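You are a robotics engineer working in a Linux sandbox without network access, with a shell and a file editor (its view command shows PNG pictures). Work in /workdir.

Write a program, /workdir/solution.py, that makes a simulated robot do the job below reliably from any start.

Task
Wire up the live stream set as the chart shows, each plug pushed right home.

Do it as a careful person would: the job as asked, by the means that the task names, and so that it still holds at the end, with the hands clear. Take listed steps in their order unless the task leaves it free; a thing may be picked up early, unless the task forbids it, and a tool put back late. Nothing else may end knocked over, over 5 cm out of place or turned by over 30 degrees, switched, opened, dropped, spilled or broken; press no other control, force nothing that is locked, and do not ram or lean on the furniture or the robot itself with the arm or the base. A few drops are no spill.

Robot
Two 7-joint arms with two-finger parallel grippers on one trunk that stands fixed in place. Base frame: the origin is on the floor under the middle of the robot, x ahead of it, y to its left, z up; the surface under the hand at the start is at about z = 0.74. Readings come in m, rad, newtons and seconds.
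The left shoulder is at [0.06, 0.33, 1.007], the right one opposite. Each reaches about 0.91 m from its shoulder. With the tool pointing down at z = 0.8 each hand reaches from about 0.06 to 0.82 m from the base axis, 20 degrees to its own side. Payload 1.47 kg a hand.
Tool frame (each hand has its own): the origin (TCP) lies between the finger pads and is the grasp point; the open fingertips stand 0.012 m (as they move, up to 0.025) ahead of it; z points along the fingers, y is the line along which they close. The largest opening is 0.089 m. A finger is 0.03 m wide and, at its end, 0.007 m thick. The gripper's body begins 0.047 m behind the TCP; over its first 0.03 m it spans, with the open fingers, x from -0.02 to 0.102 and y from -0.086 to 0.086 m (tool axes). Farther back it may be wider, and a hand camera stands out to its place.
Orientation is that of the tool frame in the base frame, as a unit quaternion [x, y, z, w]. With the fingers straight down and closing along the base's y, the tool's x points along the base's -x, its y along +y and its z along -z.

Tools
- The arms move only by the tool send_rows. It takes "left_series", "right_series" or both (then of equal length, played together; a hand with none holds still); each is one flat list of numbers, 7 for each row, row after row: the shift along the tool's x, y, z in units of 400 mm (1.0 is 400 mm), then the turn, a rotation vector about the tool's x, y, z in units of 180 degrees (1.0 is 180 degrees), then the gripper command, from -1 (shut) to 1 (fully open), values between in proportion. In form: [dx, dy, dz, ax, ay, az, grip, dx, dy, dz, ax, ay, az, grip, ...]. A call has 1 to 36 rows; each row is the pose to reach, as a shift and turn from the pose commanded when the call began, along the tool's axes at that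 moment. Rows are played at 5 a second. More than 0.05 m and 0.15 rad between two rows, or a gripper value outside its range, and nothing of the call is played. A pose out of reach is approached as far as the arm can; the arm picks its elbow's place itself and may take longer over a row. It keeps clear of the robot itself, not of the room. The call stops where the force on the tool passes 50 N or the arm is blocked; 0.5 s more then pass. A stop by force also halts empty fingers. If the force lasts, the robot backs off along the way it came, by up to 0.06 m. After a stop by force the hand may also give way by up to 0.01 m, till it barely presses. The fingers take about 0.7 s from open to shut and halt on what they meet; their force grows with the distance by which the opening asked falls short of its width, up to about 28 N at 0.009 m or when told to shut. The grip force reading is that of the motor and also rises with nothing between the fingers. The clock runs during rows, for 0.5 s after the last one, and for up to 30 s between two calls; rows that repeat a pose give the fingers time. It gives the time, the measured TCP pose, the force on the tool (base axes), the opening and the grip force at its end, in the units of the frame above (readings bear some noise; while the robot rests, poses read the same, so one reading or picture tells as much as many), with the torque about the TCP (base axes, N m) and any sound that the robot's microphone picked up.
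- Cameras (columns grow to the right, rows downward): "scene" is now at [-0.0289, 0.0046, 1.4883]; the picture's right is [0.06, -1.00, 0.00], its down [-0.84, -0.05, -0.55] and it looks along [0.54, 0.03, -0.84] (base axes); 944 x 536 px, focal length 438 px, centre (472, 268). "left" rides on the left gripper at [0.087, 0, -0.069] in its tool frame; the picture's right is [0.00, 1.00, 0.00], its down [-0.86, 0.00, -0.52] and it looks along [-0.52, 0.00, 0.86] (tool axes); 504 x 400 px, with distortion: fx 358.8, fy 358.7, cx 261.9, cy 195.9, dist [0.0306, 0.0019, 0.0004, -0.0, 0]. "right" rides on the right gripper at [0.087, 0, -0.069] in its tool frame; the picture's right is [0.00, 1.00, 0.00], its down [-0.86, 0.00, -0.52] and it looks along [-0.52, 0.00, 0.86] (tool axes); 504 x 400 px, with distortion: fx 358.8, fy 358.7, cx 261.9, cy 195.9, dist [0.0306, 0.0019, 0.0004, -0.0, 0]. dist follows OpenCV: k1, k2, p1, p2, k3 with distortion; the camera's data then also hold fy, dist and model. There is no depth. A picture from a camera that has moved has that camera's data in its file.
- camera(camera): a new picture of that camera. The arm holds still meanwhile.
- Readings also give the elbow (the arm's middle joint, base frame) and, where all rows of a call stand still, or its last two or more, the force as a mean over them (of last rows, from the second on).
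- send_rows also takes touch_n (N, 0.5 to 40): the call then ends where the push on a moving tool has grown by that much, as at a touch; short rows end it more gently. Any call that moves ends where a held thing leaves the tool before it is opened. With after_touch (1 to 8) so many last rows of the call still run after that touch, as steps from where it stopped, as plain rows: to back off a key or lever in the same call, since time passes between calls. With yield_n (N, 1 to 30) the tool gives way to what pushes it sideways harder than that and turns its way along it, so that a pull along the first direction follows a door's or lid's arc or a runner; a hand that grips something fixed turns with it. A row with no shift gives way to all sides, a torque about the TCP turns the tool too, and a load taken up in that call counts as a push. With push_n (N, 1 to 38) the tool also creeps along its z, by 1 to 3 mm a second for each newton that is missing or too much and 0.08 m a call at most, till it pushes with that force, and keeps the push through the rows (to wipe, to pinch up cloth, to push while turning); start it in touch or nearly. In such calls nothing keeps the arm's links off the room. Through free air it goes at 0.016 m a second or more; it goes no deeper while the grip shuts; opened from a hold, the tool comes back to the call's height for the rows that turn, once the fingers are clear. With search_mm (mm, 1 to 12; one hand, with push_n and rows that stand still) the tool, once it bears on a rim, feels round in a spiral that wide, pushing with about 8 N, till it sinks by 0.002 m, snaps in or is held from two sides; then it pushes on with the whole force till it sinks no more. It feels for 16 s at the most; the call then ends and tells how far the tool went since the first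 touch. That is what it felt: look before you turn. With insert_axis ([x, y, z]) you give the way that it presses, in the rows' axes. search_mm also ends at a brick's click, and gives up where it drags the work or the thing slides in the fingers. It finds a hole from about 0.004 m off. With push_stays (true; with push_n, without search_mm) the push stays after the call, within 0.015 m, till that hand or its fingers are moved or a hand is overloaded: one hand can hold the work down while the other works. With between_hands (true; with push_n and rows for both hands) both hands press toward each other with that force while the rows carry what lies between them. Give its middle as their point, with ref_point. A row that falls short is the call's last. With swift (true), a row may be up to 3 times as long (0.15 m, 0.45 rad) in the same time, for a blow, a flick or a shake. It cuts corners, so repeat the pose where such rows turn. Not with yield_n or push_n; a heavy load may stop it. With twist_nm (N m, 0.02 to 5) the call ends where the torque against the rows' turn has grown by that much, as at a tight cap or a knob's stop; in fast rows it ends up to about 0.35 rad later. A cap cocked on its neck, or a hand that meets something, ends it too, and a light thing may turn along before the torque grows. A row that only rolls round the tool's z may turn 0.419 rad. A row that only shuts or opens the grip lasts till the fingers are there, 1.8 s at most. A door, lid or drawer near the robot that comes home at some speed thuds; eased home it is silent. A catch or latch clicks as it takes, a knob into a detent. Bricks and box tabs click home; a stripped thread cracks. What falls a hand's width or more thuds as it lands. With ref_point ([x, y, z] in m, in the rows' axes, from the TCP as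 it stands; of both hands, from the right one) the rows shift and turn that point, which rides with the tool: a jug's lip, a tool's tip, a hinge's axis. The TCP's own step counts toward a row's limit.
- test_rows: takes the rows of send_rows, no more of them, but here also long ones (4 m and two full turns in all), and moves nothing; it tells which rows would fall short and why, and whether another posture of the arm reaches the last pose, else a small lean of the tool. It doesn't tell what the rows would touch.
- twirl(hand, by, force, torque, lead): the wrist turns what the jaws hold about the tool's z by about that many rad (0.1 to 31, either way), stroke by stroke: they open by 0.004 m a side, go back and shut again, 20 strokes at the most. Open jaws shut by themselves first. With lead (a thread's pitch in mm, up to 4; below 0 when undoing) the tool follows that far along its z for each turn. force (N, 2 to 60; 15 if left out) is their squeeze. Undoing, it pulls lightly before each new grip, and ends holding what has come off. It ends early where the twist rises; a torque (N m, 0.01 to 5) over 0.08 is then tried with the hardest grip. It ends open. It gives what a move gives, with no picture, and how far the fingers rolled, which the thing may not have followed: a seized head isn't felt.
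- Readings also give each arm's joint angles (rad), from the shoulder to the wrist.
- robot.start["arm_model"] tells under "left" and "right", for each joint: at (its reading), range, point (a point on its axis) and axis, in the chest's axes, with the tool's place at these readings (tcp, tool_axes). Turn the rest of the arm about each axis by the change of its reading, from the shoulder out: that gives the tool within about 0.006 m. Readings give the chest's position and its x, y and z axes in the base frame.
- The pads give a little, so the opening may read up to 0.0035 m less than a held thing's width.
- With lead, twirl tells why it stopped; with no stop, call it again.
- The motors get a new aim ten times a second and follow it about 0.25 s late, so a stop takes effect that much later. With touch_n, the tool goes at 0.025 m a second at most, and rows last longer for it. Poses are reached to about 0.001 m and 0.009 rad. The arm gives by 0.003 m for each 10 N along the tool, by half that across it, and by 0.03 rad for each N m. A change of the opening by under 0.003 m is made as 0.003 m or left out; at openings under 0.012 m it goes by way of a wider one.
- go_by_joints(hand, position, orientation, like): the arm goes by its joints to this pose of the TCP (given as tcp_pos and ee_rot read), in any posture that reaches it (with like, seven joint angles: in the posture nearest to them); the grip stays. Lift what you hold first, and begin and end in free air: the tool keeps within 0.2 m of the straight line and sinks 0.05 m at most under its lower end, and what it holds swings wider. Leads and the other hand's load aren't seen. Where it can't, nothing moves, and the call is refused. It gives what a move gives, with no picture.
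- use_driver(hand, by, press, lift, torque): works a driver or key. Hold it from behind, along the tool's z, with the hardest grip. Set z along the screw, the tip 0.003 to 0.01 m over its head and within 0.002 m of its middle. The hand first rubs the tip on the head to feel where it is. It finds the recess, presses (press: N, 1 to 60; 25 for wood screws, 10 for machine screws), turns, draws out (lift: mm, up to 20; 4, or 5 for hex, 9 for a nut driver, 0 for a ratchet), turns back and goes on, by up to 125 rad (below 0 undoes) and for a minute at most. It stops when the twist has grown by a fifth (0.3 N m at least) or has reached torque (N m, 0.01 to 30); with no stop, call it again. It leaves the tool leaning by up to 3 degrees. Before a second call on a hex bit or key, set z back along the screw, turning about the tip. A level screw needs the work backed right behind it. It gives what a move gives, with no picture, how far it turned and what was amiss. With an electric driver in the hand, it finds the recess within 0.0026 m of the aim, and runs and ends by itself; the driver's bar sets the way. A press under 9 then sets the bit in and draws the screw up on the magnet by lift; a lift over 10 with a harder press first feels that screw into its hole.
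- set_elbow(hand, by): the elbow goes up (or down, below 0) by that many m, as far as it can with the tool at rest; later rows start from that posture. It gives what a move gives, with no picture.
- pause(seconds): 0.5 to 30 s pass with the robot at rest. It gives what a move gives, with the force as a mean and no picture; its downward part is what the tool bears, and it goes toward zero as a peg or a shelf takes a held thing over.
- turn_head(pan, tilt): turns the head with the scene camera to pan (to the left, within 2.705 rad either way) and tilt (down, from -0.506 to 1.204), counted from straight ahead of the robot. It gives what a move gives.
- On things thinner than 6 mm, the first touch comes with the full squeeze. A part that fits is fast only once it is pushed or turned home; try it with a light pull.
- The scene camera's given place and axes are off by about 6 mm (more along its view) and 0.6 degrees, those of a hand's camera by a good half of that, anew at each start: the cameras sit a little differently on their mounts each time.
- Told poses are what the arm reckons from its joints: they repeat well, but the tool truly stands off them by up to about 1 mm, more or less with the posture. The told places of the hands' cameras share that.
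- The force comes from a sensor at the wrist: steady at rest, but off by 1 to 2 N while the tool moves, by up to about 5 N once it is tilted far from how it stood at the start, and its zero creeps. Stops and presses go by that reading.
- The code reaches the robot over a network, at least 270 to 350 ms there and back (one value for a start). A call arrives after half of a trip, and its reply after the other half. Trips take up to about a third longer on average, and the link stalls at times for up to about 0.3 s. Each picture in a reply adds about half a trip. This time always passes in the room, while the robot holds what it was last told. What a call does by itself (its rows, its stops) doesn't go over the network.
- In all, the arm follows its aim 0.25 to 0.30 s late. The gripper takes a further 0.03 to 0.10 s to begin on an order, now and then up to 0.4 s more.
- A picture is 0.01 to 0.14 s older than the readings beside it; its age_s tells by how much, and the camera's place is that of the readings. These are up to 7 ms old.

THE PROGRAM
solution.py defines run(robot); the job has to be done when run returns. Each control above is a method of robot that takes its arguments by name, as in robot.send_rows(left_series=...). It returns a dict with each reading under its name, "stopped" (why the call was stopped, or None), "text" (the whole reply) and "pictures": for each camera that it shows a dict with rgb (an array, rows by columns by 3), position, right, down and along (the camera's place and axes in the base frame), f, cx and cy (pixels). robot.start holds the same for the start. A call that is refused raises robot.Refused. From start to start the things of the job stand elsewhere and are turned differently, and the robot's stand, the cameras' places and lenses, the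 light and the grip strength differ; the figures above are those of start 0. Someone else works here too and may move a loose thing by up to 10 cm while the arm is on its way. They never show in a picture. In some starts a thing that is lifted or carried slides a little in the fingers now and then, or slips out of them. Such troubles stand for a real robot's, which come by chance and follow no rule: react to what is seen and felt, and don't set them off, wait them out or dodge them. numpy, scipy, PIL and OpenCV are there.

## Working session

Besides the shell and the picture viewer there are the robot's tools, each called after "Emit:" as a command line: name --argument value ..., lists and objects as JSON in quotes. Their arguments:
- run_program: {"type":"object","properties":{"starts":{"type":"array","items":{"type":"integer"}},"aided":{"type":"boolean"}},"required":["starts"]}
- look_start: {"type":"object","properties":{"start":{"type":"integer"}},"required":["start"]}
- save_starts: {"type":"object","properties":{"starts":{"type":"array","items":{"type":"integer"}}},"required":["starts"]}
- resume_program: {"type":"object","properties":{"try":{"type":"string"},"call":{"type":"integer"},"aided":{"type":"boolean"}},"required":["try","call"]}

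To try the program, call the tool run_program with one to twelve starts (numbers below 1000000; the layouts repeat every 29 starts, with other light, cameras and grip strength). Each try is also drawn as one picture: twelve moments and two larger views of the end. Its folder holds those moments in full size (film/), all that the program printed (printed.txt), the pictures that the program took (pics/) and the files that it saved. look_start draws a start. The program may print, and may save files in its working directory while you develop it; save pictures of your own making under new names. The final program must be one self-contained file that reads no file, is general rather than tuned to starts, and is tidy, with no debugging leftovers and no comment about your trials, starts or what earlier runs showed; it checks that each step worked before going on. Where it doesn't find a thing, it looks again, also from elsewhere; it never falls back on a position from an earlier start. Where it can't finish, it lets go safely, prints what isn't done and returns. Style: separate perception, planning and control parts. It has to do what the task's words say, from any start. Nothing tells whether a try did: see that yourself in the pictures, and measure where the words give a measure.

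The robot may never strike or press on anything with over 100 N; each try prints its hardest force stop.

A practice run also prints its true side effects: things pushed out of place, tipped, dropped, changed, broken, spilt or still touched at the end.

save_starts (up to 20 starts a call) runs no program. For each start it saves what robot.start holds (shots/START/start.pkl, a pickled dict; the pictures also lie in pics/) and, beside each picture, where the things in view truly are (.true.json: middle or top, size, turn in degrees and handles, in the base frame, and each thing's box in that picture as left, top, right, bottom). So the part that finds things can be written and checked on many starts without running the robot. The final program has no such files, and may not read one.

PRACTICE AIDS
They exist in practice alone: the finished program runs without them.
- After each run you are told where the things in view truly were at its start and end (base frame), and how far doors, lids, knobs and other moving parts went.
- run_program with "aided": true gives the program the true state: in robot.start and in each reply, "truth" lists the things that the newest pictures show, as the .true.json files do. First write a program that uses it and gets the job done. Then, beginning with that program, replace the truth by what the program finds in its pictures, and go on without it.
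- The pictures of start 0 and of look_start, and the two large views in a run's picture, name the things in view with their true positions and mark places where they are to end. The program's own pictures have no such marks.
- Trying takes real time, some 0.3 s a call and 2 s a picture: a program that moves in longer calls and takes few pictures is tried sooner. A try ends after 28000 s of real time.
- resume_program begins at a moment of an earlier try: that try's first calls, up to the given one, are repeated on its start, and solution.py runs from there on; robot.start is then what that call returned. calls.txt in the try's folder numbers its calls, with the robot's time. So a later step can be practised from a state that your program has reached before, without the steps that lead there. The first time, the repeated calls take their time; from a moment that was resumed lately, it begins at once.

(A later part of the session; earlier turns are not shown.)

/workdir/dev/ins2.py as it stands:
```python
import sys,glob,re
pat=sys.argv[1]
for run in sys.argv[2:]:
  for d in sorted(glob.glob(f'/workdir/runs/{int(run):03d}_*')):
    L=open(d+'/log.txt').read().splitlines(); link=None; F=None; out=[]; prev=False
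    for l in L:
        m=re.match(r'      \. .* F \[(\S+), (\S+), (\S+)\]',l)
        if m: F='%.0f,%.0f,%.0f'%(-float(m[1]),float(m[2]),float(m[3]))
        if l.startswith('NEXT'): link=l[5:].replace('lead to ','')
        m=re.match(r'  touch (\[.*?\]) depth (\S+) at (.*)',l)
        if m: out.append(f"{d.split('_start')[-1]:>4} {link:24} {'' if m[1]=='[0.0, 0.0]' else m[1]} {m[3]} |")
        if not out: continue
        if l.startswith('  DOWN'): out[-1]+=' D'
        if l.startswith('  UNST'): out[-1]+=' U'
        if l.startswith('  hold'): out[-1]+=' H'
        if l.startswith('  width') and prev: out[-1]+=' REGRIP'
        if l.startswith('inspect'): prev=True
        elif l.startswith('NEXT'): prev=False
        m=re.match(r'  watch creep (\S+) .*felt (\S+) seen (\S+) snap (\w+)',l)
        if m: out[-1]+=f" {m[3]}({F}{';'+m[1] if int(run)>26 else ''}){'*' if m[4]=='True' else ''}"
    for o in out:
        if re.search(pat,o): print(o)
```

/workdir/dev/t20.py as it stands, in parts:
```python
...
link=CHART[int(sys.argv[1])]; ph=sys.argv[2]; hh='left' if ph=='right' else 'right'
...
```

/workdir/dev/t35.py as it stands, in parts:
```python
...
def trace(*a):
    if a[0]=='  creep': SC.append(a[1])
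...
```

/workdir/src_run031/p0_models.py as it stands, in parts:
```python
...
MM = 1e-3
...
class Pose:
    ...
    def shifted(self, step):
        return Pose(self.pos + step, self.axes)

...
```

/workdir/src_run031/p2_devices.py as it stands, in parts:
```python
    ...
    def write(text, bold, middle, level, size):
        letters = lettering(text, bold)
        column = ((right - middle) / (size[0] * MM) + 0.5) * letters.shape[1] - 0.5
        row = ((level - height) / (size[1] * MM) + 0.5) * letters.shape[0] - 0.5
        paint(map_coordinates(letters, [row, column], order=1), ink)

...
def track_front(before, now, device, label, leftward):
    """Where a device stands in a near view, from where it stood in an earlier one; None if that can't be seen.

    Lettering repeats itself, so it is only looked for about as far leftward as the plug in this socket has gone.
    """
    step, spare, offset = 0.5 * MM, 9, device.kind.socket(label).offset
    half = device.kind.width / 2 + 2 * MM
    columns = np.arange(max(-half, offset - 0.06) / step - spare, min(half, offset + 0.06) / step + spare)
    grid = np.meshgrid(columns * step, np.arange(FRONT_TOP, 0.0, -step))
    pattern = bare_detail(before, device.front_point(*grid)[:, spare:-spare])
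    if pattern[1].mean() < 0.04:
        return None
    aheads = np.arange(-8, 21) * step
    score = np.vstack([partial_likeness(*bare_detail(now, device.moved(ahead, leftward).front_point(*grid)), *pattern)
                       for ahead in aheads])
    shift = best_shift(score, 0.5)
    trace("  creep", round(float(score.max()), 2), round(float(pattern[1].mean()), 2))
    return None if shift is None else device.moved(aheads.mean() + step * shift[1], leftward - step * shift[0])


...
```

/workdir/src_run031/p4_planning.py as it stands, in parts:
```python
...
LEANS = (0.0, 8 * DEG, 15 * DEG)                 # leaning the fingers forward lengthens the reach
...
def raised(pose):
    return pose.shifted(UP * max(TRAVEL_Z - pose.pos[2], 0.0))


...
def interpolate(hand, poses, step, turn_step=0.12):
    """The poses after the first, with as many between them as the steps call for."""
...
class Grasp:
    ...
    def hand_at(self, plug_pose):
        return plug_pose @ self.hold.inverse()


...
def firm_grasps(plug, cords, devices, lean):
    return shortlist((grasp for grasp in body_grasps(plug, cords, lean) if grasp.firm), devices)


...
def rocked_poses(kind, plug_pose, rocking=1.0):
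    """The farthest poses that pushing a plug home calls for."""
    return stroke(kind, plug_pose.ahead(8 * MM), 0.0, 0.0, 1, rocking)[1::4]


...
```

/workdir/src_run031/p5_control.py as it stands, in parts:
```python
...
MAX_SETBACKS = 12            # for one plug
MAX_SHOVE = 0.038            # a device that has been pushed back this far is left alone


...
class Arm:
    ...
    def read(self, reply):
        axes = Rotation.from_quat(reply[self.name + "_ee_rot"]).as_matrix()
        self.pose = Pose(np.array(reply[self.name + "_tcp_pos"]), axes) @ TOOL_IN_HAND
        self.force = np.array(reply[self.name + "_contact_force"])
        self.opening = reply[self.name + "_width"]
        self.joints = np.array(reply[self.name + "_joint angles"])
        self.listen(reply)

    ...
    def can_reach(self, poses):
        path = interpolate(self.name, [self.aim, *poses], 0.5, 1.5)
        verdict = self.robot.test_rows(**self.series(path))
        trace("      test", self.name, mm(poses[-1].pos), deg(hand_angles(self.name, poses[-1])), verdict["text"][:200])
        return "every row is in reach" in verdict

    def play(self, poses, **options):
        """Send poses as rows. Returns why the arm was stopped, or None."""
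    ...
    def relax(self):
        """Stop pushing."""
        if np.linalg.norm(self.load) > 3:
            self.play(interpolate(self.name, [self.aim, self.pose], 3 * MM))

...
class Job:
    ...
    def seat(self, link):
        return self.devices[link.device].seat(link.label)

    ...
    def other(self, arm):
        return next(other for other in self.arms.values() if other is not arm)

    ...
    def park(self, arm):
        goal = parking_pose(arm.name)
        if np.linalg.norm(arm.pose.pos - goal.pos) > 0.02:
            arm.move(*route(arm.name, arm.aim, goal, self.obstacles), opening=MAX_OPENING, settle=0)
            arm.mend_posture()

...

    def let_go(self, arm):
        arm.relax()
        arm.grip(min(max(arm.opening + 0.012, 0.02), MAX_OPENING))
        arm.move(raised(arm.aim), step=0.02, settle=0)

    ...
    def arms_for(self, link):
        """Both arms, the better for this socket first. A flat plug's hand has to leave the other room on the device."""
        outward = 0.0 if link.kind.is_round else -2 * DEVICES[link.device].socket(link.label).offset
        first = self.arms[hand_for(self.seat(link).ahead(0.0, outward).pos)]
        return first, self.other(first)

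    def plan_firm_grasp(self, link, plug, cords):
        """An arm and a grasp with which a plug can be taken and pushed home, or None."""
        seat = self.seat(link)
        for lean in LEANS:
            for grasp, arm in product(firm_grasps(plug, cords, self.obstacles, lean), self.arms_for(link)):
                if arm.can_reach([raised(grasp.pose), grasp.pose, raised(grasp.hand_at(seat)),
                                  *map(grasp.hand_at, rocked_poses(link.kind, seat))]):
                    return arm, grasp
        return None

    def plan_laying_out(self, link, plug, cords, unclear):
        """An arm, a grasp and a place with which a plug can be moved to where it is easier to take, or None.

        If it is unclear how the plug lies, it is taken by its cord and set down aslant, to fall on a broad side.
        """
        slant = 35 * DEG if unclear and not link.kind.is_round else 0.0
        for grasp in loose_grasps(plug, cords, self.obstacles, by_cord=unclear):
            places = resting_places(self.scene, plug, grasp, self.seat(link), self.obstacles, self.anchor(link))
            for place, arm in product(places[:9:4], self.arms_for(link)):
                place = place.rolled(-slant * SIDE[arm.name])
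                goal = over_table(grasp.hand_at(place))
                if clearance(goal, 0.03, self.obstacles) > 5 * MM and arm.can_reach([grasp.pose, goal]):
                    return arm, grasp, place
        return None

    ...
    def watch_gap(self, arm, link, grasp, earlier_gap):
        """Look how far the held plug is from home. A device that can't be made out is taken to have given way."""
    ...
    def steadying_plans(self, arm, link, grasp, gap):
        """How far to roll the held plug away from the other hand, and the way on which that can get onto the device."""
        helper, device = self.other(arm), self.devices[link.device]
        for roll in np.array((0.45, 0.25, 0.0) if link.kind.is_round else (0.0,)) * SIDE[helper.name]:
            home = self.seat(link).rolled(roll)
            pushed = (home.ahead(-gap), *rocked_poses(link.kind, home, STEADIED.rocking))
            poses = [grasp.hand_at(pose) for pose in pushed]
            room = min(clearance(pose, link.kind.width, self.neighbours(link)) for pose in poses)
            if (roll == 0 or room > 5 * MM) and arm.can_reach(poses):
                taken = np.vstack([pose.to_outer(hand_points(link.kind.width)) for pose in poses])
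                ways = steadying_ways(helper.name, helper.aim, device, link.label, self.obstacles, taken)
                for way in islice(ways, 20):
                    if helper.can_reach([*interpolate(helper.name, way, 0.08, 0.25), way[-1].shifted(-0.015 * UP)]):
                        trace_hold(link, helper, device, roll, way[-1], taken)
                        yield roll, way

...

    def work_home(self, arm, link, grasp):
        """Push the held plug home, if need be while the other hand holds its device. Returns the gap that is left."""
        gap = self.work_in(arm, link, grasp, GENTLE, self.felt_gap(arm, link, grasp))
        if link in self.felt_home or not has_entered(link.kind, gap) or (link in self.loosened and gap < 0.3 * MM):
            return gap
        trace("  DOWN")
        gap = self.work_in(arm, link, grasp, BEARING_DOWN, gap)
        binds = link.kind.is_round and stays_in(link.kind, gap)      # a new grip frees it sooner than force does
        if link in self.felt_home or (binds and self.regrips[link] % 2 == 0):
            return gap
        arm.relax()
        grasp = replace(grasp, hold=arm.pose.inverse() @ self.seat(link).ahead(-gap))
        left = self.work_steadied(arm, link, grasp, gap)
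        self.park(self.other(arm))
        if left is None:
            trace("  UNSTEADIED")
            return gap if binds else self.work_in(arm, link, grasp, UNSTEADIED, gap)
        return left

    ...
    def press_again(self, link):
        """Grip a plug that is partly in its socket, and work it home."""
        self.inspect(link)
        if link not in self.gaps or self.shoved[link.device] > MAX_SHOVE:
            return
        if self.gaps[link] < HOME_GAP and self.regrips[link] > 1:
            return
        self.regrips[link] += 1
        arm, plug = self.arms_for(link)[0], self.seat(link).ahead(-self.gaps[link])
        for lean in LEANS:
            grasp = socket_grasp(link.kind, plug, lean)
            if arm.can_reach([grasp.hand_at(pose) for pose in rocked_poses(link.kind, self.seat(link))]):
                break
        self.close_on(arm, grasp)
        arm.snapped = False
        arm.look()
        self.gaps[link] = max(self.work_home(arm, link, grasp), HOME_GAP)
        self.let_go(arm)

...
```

View /workdir/v/b.png

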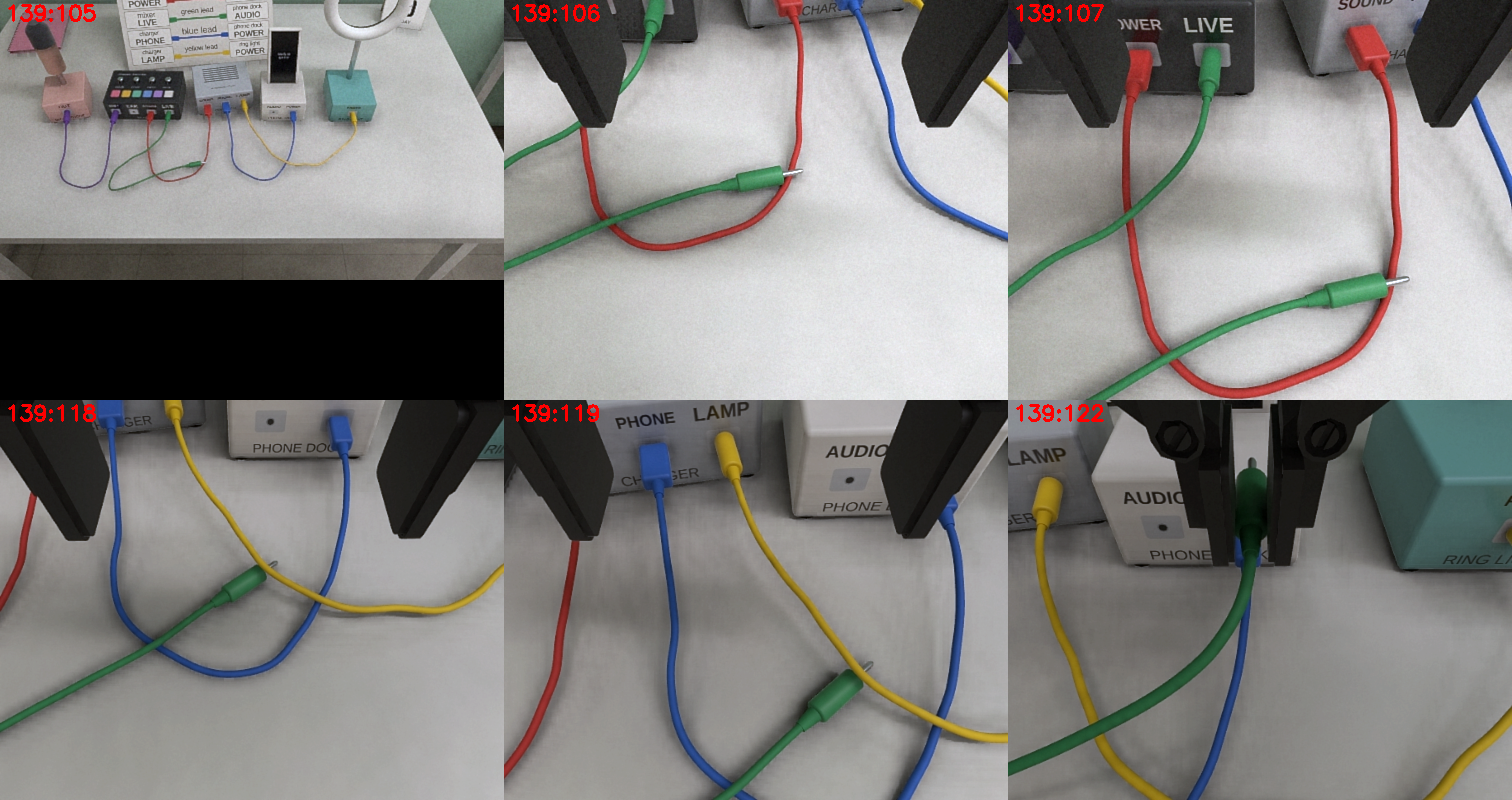

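```bash
cd /workdir && python3 - <<'EOF'
p='src/p5_control.py'; s=open(p).read()
def rep(a,b):
    global s
    assert s.count(a)==1,(s.count(a),a)
    s=s.replace(a,b)
rep('''    def let_go(self, arm):
''','''    def in_reach(self, arm, poses):
        self.park(self.other(arm))
        return arm.can_reach(poses)

    def let_go(self, arm):
''')
rep('''        for lean in LEANS:
            for grasp, arm in product(firm_grasps(plug, cords, self.obstacles, lean), self.arms_for(link)):
                if arm.can_reach([raised(grasp.pose), grasp.pose, raised(grasp.hand_at(seat)),
                                  *map(grasp.hand_at, rocked_poses(link.kind, seat))]):
''','''        for arm, lean in product(self.arms_for(link), LEANS):
            for grasp in firm_grasps(plug, cords, self.obstacles, lean):
                if self.in_reach(arm, [raised(grasp.pose), grasp.pose, raised(grasp.hand_at(seat)),
                                       *map(grasp.hand_at, rocked_poses(link.kind, seat))]):
''')
rep("> 5 * MM and arm.can_reach([grasp.pose, goal]):","> 5 * MM and self.in_reach(arm, [grasp.pose, goal]):")
rep("if (roll == 0 or room > 5 * MM) and arm.can_reach(poses):","if roll == 0 or (room > 5 * MM and arm.can_reach(poses)):")
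rep("if arm.can_reach([grasp.hand_at(pose) for pose in rocked_poses(link.kind, self.seat(link))]):","if self.in_reach(arm, [grasp.hand_at(pose) for pose in rocked_poses(link.kind, self.seat(link))]):")
rep('''    def work_home(self, arm, link, grasp):
''','''    def haul_back(self, arm, link, grasp, gap):
        """Draw a device back to its place by the held plug, for as long as that sticks in it. Returns the gap."""
        widest = gap + 1.5 * MM
        arm.relax()
        for _ in range(int(self.shoved[link.device] / (3 * MM))):
            arm.play(interpolate(arm.name, [arm.aim, arm.aim.shifted(-3 * MM * self.seat(link).axes[:, 0])], 1 * MM))
            gap = self.watch_gap(arm, link, grasp, gap)
            if gap > widest or np.linalg.norm(arm.load) > 9:
                break
        arm.relax()
        return gap

    def work_home(self, arm, link, grasp):
''')
rep('''        trace("  DOWN")
''','''        if self.shoved[link.device] > FAIR_SHOVE:
            trace("  HAUL")
            gap = self.haul_back(arm, link, grasp, gap)
        trace("  DOWN")
''')
rep('''MAX_SHOVE = 0.038            # a device that has been pushed back this far is left alone
''','''FAIR_SHOVE = 0.015           # a device that has been pushed farther than this is drawn back
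MAX_SHOVE = 0.040            # and one that has gone this far all the same is left alone
''')
open(p,'w').write(s)
p='src/p2_devices.py'; s=open(p).read()
rep("aheads = np.arange(-8, 21) * step","aheads = np.arange(-12, 21) * step")
open(p,'w').write(s)
p='dev/ins2.py'; s=open(p).read()
rep("        if l.startswith('  UNST')","        if l.startswith('  HAUL'): out[-1]+=' HAUL'\n        if l.startswith('  UNST')")
rep("'' if m[1]=='[0.0, 0.0]'","'' if m[1]=='[0.0, 0.6]'")
open(p,'w').write(s)
EOF
python3 dev/build.py
```

```text
2142 lines
```

Emit:
run_program --starts '[138,139,148,149,150,153]'

```text
start 138: the program ran to its end; ended at 736 s after 340 calls; force stops 0; side effects: none; picture: runs/032_start138/film.png
truly, at the start (base frame, m): purple lead middle [0.529, 0.284, 0.743]; purple plug middle [0.651, 0.349, 0.747], turned -85.0 degrees; purple plug middle [0.66, 0.241, 0.747], turned -85.0 degrees; red lead middle [0.531, 0.104, 0.743]; red plug middle [0.658, 0.121, 0.745], turned -107.0 degrees; red plug middle [0.626, 0.018, 0.745], turned -107.0 degrees; green lead middle [0.448, -0.096, 0.743]; green plug middle [0.535, 0.002, 0.746], turned -66.0 degrees; green plug middle [0.579, -0.096, 0.746], turned -66.0 degrees; blue lead middle [0.483, -0.219, 0.743]; blue plug middle [0.588, -0.145, 0.745], turned -80.0 degrees; blue plug middle [0.607, -0.252, 0.745], turned -80.0 degrees; yellow lead middle [0.436, -0.388, 0.743]; yellow plug middle [0.516, -0.287, 0.746], turned -63.0 degrees; yellow plug middle [0.565, -0.383, 0.746], turned -63.0 degrees
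truly, at the end (base frame, m): purple lead middle [0.592, 0.236, 0.756]; purple plug middle [0.719, 0.295, 0.774], turned -82.0 degrees; purple plug middle [0.715, 0.192, 0.774], turned -87.0 degrees; red lead middle [0.589, 0.057, 0.755]; red plug middle [0.712, 0.104, 0.773], turned -88.0 degrees; red plug middle [0.694, -0.013, 0.773], turned -101.0 degrees; green lead middle [0.586, -0.061, 0.757]; green plug middle [0.718, 0.06, 0.774], turned -87.0 degrees; green plug middle [0.649, -0.207, 0.774], turned -93.0 degrees; blue lead middle [0.558, -0.136, 0.755]; blue plug middle [0.684, -0.057, 0.774], turned -103.0 degrees; blue plug middle [0.643, -0.254, 0.774], turned -93.0 degrees; yellow lead middle [0.586, -0.243, 0.763]; yellow plug middle [0.674, -0.102, 0.774], turned -103.0 degrees; yellow plug middle [0.675, -0.395, 0.774], turned -90.0 degrees

start 139: the program ran to its end; ended at 756 s after 358 calls; force stops 0; side effects: none; picture: runs/032_start139/film.png
truly, at the start (base frame, m): purple lead middle [0.375, 0.411, 0.743]; purple plug middle [0.511, 0.441, 0.747], turned -101.0 degrees; purple plug middle [0.49, 0.335, 0.747], turned -101.0 degrees; red lead middle [0.403, 0.184, 0.744]; red plug middle [0.481, 0.29, 0.745], turned -58.0 degrees; red plug middle [0.527, 0.19, 0.745], turned -60.0 degrees; green lead middle [0.436, 0.202, 0.744]; green plug middle [0.565, 0.235, 0.746], turned -102.0 degrees; green plug middle [0.542, 0.127, 0.746], turned -98.0 degrees; blue lead middle [0.339, 0.065, 0.741]; blue plug middle [0.457, 0.092, 0.745], turned -100.0 degrees; blue plug middle [0.45, 0.002, 0.745], turned -102.0 degrees; yellow lead middle [0.444, -0.163, 0.743]; yellow plug middle [0.573, -0.162, 0.746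], turned -115.0 degrees; yellow plug middle [0.528, -0.26, 0.746], turned -115.0 degrees; ring light middle [0.705, -0.245, 0.929], turned -90.0 degrees
truly, at the end (base frame, m): purple lead middle [0.513, 0.392, 0.756]; purple plug middle [0.638, 0.462, 0.774], turned -76.0 degrees; purple plug middle [0.638, 0.342, 0.774], turned -90.0 degrees; red lead middle [0.53, 0.175, 0.755]; red plug middle [0.63, 0.254, 0.773], turned -90.0 degrees; red plug middle [0.653, 0.116, 0.774], turned -80.0 degrees; green lead middle [0.533, 0.079, 0.758]; green plug middle [0.633, 0.21, 0.774], turned -90.0 degrees; green plug middle [0.635, -0.049, 0.774], turned -90.0 degrees; blue lead middle [0.535, -0.012, 0.754]; blue plug middle [0.662, 0.07, 0.773], turned -79.0 degrees; blue plug middle [0.631, -0.097, 0.773], turned -90.0 degrees; yellow lead middle [0.551, -0.106, 0.759]; yellow plug middle [0.671, 0.025, 0.774], turned -79.0 degrees; yellow plug middle [0.625, -0.245, 0.774], turned -90.0 degrees; microphone middle [0.699, 0.477, 0.863], turned -76.0 degrees

start 148: the program ran to its end; ended at 699 s after 332 calls; force stops 0; side effects: none; picture: runs/032_start148/film.png
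truly, at the start (base frame, m): purple lead middle [0.381, 0.274, 0.743]; purple plug middle [0.511, 0.32, 0.747], turned -94.0 degrees; purple plug middle [0.504, 0.212, 0.747], turned -94.0 degrees; red lead middle [0.399, 0.124, 0.743]; red plug middle [0.507, 0.169, 0.745], turned -105.0 degrees; red plug middle [0.519, 0.054, 0.745], turned -95.0 degrees; green lead middle [0.402, 0.107, 0.744]; green plug middle [0.538, 0.097, 0.746], turned -116.0 degrees; green plug middle [0.478, 0.007, 0.746], turned -117.0 degrees; blue lead middle [0.403, -0.09, 0.743]; blue plug middle [0.52, -0.036, 0.745], turned -91.0 degrees; blue plug middle [0.519, -0.144, 0.745], turned -91.0 degrees; yellow lead middle [0.323, -0.295, 0.743]; yellow plug middle [0.452, -0.303, 0.746], turned -118.0 degrees; yellow plug middle [0.401, -0.398, 0.746], turned -118.0 degrees; mixer middle [0.647, 0.124, 0.779], turned -95.0 degrees
truly, at the end (base frame, m): purple lead middle [0.477, 0.274, 0.756]; purple plug middle [0.612, 0.312, 0.774], turned -103.0 degrees; purple plug middle [0.586, 0.194, 0.774], turned -94.0 degrees; red lead middle [0.509, -0.013, 0.758]; red plug middle [0.572, 0.106, 0.774], turned -93.0 degrees; red plug middle [0.62, -0.027, 0.774], turned -90.0 degrees; green lead middle [0.522, -0.079, 0.762]; green plug middle [0.572, 0.063, 0.774], turned -93.0 degrees; green plug middle [0.655, -0.213, 0.774], turned -87.0 degrees; blue lead middle [0.529, -0.176, 0.755]; blue plug middle [0.619, -0.072, 0.774], turned -91.0 degrees; blue plug middle [0.654, -0.261, 0.774], turned -86.0 degrees; yellow lead middle [0.504, -0.249, 0.755]; yellow plug middle [0.619, -0.118, 0.774], turned -91.0 degrees; yellow plug middle [0.571, -0.402, 0.774], turned -96.0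 degrees; ring light middle [0.651, -0.409, 0.929], turned -95.0 degrees

start 149: the program ran to its end; ended at 763 s after 344 calls; force stops 0; side effects: none; picture: runs/032_start149/film.png
truly, at the start (base frame, m): purple lead middle [0.328, 0.192, 0.743]; purple plug middle [0.454, 0.248, 0.747], turned -89.0 degrees; purple plug middle [0.456, 0.14, 0.747], turned -89.0 degrees; red lead middle [0.415, -0.085, 0.744]; red plug middle [0.472, 0.016, 0.745], turned -64.0 degrees; red plug middle [0.559, -0.073, 0.745], turned -65.0 degrees; green lead middle [0.35, -0.103, 0.743]; green plug middle [0.473, -0.057, 0.746], turned -92.0 degrees; green plug middle [0.465, -0.165, 0.746], turned -94.0 degrees; blue lead middle [0.414, -0.246, 0.743]; blue plug middle [0.534, -0.201, 0.745], turned -95.0 degrees; blue plug middle [0.526, -0.309, 0.745], turned -95.0 degrees; yellow lead middle [0.377, -0.369, 0.743]; yellow plug middle [0.506, -0.372, 0.746], turned -116.0 degrees; yellow plug middle [0.459, -0.469, 0.746], turned -116.0 degrees; phone dock middle [0.633, -0.286, 0.844], turned -93.0 degrees
truly, at the end (base frame, m): purple lead middle [0.5, 0.191, 0.757]; purple plug middle [0.62, 0.262, 0.774], turned -61.0 degrees; purple plug middle [0.623, 0.16, 0.774], turned -98.0 degrees; red lead middle [0.485, 0.005, 0.757]; red plug middle [0.602, 0.072, 0.773], turned -94.0 degrees; red plug middle [0.593, -0.068, 0.774], turned -89.0 degrees; green lead middle [0.49, -0.105, 0.756]; green plug middle [0.6, 0.03, 0.774], turned -99.0 degrees; green plug middle [0.564, -0.258, 0.774], turned -93.0 degrees; blue lead middle [0.467, -0.203, 0.755]; blue plug middle [0.593, -0.115, 0.774], turned -87.0 degrees; blue plug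 middle [0.558, -0.305, 0.774], turned -93.0 degrees; yellow lead middle [0.494, -0.3, 0.761]; yellow plug middle [0.595, -0.16, 0.774], turned -89.0 degrees; yellow plug middle [0.578, -0.448, 0.774], turned -92.0 degrees; ring light middle [0.658, -0.45, 0.929], turned -91.0 degrees

start 150: the program ran to its end; ended at 1119 s after 561 calls; force stops 0; side effects: none; picture: runs/032_start150/film.png
truly, at the start (base frame, m): purple lead middle [0.505, 0.294, 0.743]; purple plug middle [0.627, 0.357, 0.747], turned -85.0 degrees; purple plug middle [0.638, 0.249, 0.747], turned -86.0 degrees; red lead middle [0.488, 0.242, 0.743]; red plug middle [0.607, 0.291, 0.745], turned -92.0 degrees; red plug middle [0.6, 0.183, 0.745], turned -93.0 degrees; green lead middle [0.491, 0.055, 0.743]; green plug middle [0.621, 0.037, 0.746], turned -122.0 degrees; green plug middle [0.563, -0.054, 0.746], turned -122.0 degrees; blue lead middle [0.496, -0.205, 0.743]; blue plug middle [0.609, -0.145, 0.745], turned -87.0 degrees; blue plug middle [0.615, -0.253, 0.745], turned -87.0 degrees; yellow lead middle [0.384, -0.161, 0.74]; yellow plug middle [0.516, -0.136, 0.746], turned -102.0 degrees; yellow plug middle [0.478, -0.244, 0.747], turned -103.0 degrees; mixer middle [0.768, 0.19, 0.779], turned -80.0 degrees
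truly, at the end (base frame, m): purple lead middle [0.593, 0.275, 0.756]; purple plug middle [0.716, 0.355, 0.774], turned -78.0 degrees; purple plug middle [0.715, 0.244, 0.774], turned -70.0 degrees; red lead middle [0.623, 0.064, 0.756]; red plug middle [0.738, 0.158, 0.774], turned -68.0 degrees; red plug middle [0.709, 0.033, 0.773], turned -101.0 degrees; green lead middle [0.622, -0.011, 0.76]; green plug middle [0.751, 0.117, 0.773], turned -70.0 degrees; green plug middle [0.68, -0.165, 0.774], turned -90.0 degrees; blue lead middle [0.58, -0.097, 0.755]; blue plug middle [0.697, -0.011, 0.774], turned -101.0 degrees; blue plug middle [0.675, -0.211, 0.773], turned -94.0 degrees; yellow lead middle [0.593, -0.193, 0.758]; yellow plug middle [0.687, -0.055, 0.774], turned -104.0 degrees; yellow plug middle [0.675, -0.345, 0.774], turned -91.0 degrees
Not done: green lead to mixer LIVE

start 153: the program ran to its end; ended at 763 s after 373 calls; force stops 0; side effects: none; picture: runs/032_start153/film.png
truly, at the start (base frame, m): purple lead middle [0.418, 0.126, 0.744]; purple plug middle [0.544, 0.19, 0.747], turned -81.0 degrees; purple plug middle [0.547, 0.085, 0.747], turned -87.0 degrees; red lead middle [0.474, 0.189, 0.743]; red plug middle [0.588, 0.248, 0.745], turned -88.0 degrees; red plug middle [0.591, 0.14, 0.745], turned -88.0 degrees; green lead middle [0.432, -0.057, 0.743]; green plug middle [0.547, -0.003, 0.746], turned -93.0 degrees; green plug middle [0.554, -0.112, 0.746], turned -90.0 degrees; blue lead middle [0.399, -0.092, 0.743]; blue plug middle [0.523, -0.049, 0.745], turned -92.0 degrees; blue plug middle [0.507, -0.155, 0.745], turned -99.0 degrees; yellow lead middle [0.4, -0.307, 0.743]; yellow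 plug middle [0.485, -0.21, 0.746], turned -66.0 degrees; yellow plug middle [0.529, -0.308, 0.746], turned -66.0 degrees; phone dock middle [0.709, -0.234, 0.844], turned -88.0 degrees
truly, at the end (base frame, m): purple lead middle [0.554, 0.219, 0.759]; purple plug middle [0.669, 0.312, 0.774], turned -92.0 degrees; purple plug middle [0.662, 0.199, 0.774], turned -90.0 degrees; red lead middle [0.568, 0.069, 0.757]; red plug middle [0.654, 0.112, 0.774], turned -91.0 degrees; red plug middle [0.698, -0.019, 0.774], turned -94.0 degrees; green lead middle [0.553, -0.068, 0.755]; green plug middle [0.658, 0.067, 0.774], turned -89.0 degrees; green plug middle [0.641, -0.209, 0.774], turned -89.0 degrees; blue lead middle [0.559, -0.147, 0.757]; blue plug middle [0.696, -0.066, 0.774], turned -91.0 degrees; blue plug middle [0.637, -0.255, 0.774], turned -92.0 degrees; yellow lead middle [0.571, -0.242, 0.756]; yellow plug middle [0.695, -0.112, 0.774], turned -91.0 degrees; yellow plug middle [0.625, -0.395, 0.774], turned -91.0 degrees; ring light middle [0.705, -0.395, 0.929], turned -90.0 degrees
```

```bash
cd /workdir && python3 dev/sum.py 32; python3 dev/ins2.py ' H| U|REGRIP|\[0.0, 2.1|\[1.6|\[-1.6' 32 | cut -c1-1500; grep -c 'WOULD HOOK' runs/032*/log.txt
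```

```text
== 032_start138 
    snaps 10 gaps [0.4, -0.4, 0.0, 0.4, 0.4, -0.4, 0.2, 0.1, 0.1, 0.1] minfit 0.67
    moved {'mix': (6, 2.6), 'mic': (1, 0.4), 'cha': (14, -0.1), 'pho': (1, 0.0), 'rin': (1, 0.3)}
== 032_start139 
    608 SETBACK ['green lead to phone dock AUDIO'] the plug had to be laid out first
    snaps 10 gaps [0.1, -0.1, 0.2, 0.4, -0.3, -0.1, 0.1, 0.1, 0.4, 0.1] minfit 0.66
    moved {'mic': (1, 0.1), 'mix': (3, 0.8), 'cha': (4, 0.4), 'pho': (2, -0.3), 'rin': (1, -0.1)}
== 032_start148 
    snaps 10 gaps [0.1, 0.6, 0.0, 0.8, 0.0, -0.2, 0.1, 0.1, -0.4, 0.0] minfit 0.62
    moved {'mic': (1, 0.3), 'mix': (3, 0.7), 'cha': (2, -0.1), 'pho': (5, -0.1), 'rin': (1, -0.1)}
== 032_start149 
    594 SETBACK ['green lead to mixer LIVE'] the plug had to be laid out first
    snaps 10 gaps [-0.2, 0.1, 0.8, 0.5, -0.1, 0.2, -0.1, -0.1, 0.1, 0.0] minfit 0.65
    moved {'mic': (1, 0.2), 'mix': (2, 0.3), 'cha': (3, -1.0), 'pho': (2, 0.4), 'rin': (1, 0.0)}
== 032_start150 Not done: green lead to mixer LIVE
    404 SETBACK ['yellow lead to ring light POWER'] the plug had to be laid out first
    603 SETBACK ['green lead to mixer LIVE'] the plug had to be laid out first
    704   hold green lead to mixer LIVE right roll -0.45 spot [32.5, -82.5] z [-0.32 -0.88  0.34] cam [-0.21  0.42  0.
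    snaps 9 gaps [6.7, -0.1, 0.2, 0.4, 1.0, 0.6, -0.0, 0.1, 1.2, 0.1] minfit 0.65
    moved {'mix': (36, 10.2), 'mic': (1, 0.6), 'cha': (1, 1.3), 'pho': (2, -0.5), 'rin': (0, 0.1)}
== 032_start153 
   ! 374       . l 369.5 [597.0, 228.7,  [('stopped', 'stopped in row 5 (left hand): the held thing left the tool; the commanded pose is now the measured one'), ('stopped in row 5 (left hand)', 'the held thing left the tool; the commanded p
    375 SETBACK ['red lead to mixer POWER'] the left hand was stopped: stopped in row 5 (left hand): the held thing le
    snaps 10 gaps [0.4, -0.2, 0.3, 0.7, 0.2, -0.1, 0.8, -0.0, 0.1, 0.1] minfit 0.67
    moved {'mix': (13, -1.7), 'mic': (1, 0.3), 'cha': (4, -1.4), 'pho': (6, -2.1), 'rin': (1, -0.2)}
 138 green mixer LIVE          [-8.3, -0.1, -0.2] | 4.2(7,0,1;3.2) 2.7(8,-0,1;5.2) D 2.3(8,-1,3;6.8) 0.0(9,-1,5;7.9) REGRIP -0.4(8,1,2;9.1)*
 139 blue charger PHONE       [0.0, 2.1] [-6.2, -0.2, 3.1] | 4.4(4,-1,-4;2.0) D -1.1(13,3,8;2.1)*
 148 red charger SOUND        [0.0, 2.1] [-3.1, 0.5, -0.0] | -1.1(5,1,-0;3.0)*
 150 green mixer LIVE          [-6.2, -0.1, 0.0] | 2.8(11,2,2;6.7) 2.3(5,-2,-2;9.0) D 1.4(6,0,2;14.3) REGRIP 2.8(5,-2,-0;19.6) HAUL 3.3(-5,0,-0;19.0) 3.6(-6,1,-0;17.6) 4.5(-5,3,0;15.9) D 3.8(5,-2,2;19.2) H 3.7(6,-1,-2;21.0) 2.1(6,-2,-2;26.2) REGRIP 4.0(5,-4,0;30.7) HAUL 4.2(-4,-2,-1;30.4) 4.5(-5,-1,-1;28.3) 5.4(-5,-0,-1;26.8) 6.1(-6,0,-1;24.7) D 5.1(4,-1,3;28.8) REGRIP 3.9(6,-3,0;32.7) HAUL 4.3(-4,-2,-1;32.2) 4.4(-5,-2,-1;30.4) 5.0(-5,-1,-1;28.9) 6.1(-6,0,-1;27.0) D 5.1(4,-2,4;30.7) U REGRIP 3.9(6,-2,1;34.4) HAUL 4.2(-4,-2,-1;34.8) 4.9(-5,-2,-1;33.0) 5.6(-6,-1,-1;31.8) D 5.0(5,-2,4;35.5) REGRIP 4.2(5,-3,-0;39.6) HAUL 4.1(-4,-3,-1;38.7) 4.9(-5,-2,-1;37.3) 5.7(-6,-1,-1;35.8) 6.0(-5,-0,-1;33.5) D 5.6(5,-1,4;37.0) U REGRIP 4.3(4,-3,1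;42.3) HAUL 4.8(-4,-2,-1;41.1) 5.5(-5,-2,-1;40.2) 6.2(-6,-1,-1;39.0) D 5.7(4,-2,3;42.5)
 153 purple mixer MIC          [-14.9, -0.2, -0.1] | 11.0(7,0,2;0.9) 8.5(8,2,-0;2.8) D 6.6(8,1,3;5.0) 4.5(8,0,4;6.8) REGRIP 2.4(8,2,2;9.1) D 0.2(8,1,3;10.6) -1.8(12,1,9;11.2)*
 153 red charger SOUND        [0.0, 2.1] [-5.8, 0.2, 0.5] | 1.5(6,-1,-1;0.9) -0.9(6,-0,-0;2.2) D -3.0(10,-0,7;2.8)*
 153 blue charger PHONE       [0.0, 2.1] [-4.5, -0.5, 0.6] | 1.2(6,0,-0;3.5) -2.1(8,0,0;3.4)*
runs/032_start138/log.txt:1
runs/032_start139/log.txt:1
runs/032_start148/log.txt:0
runs/032_start149/log.txt:0
runs/032_start150/log.txt:0
runs/032_start153/log.txt:1
```

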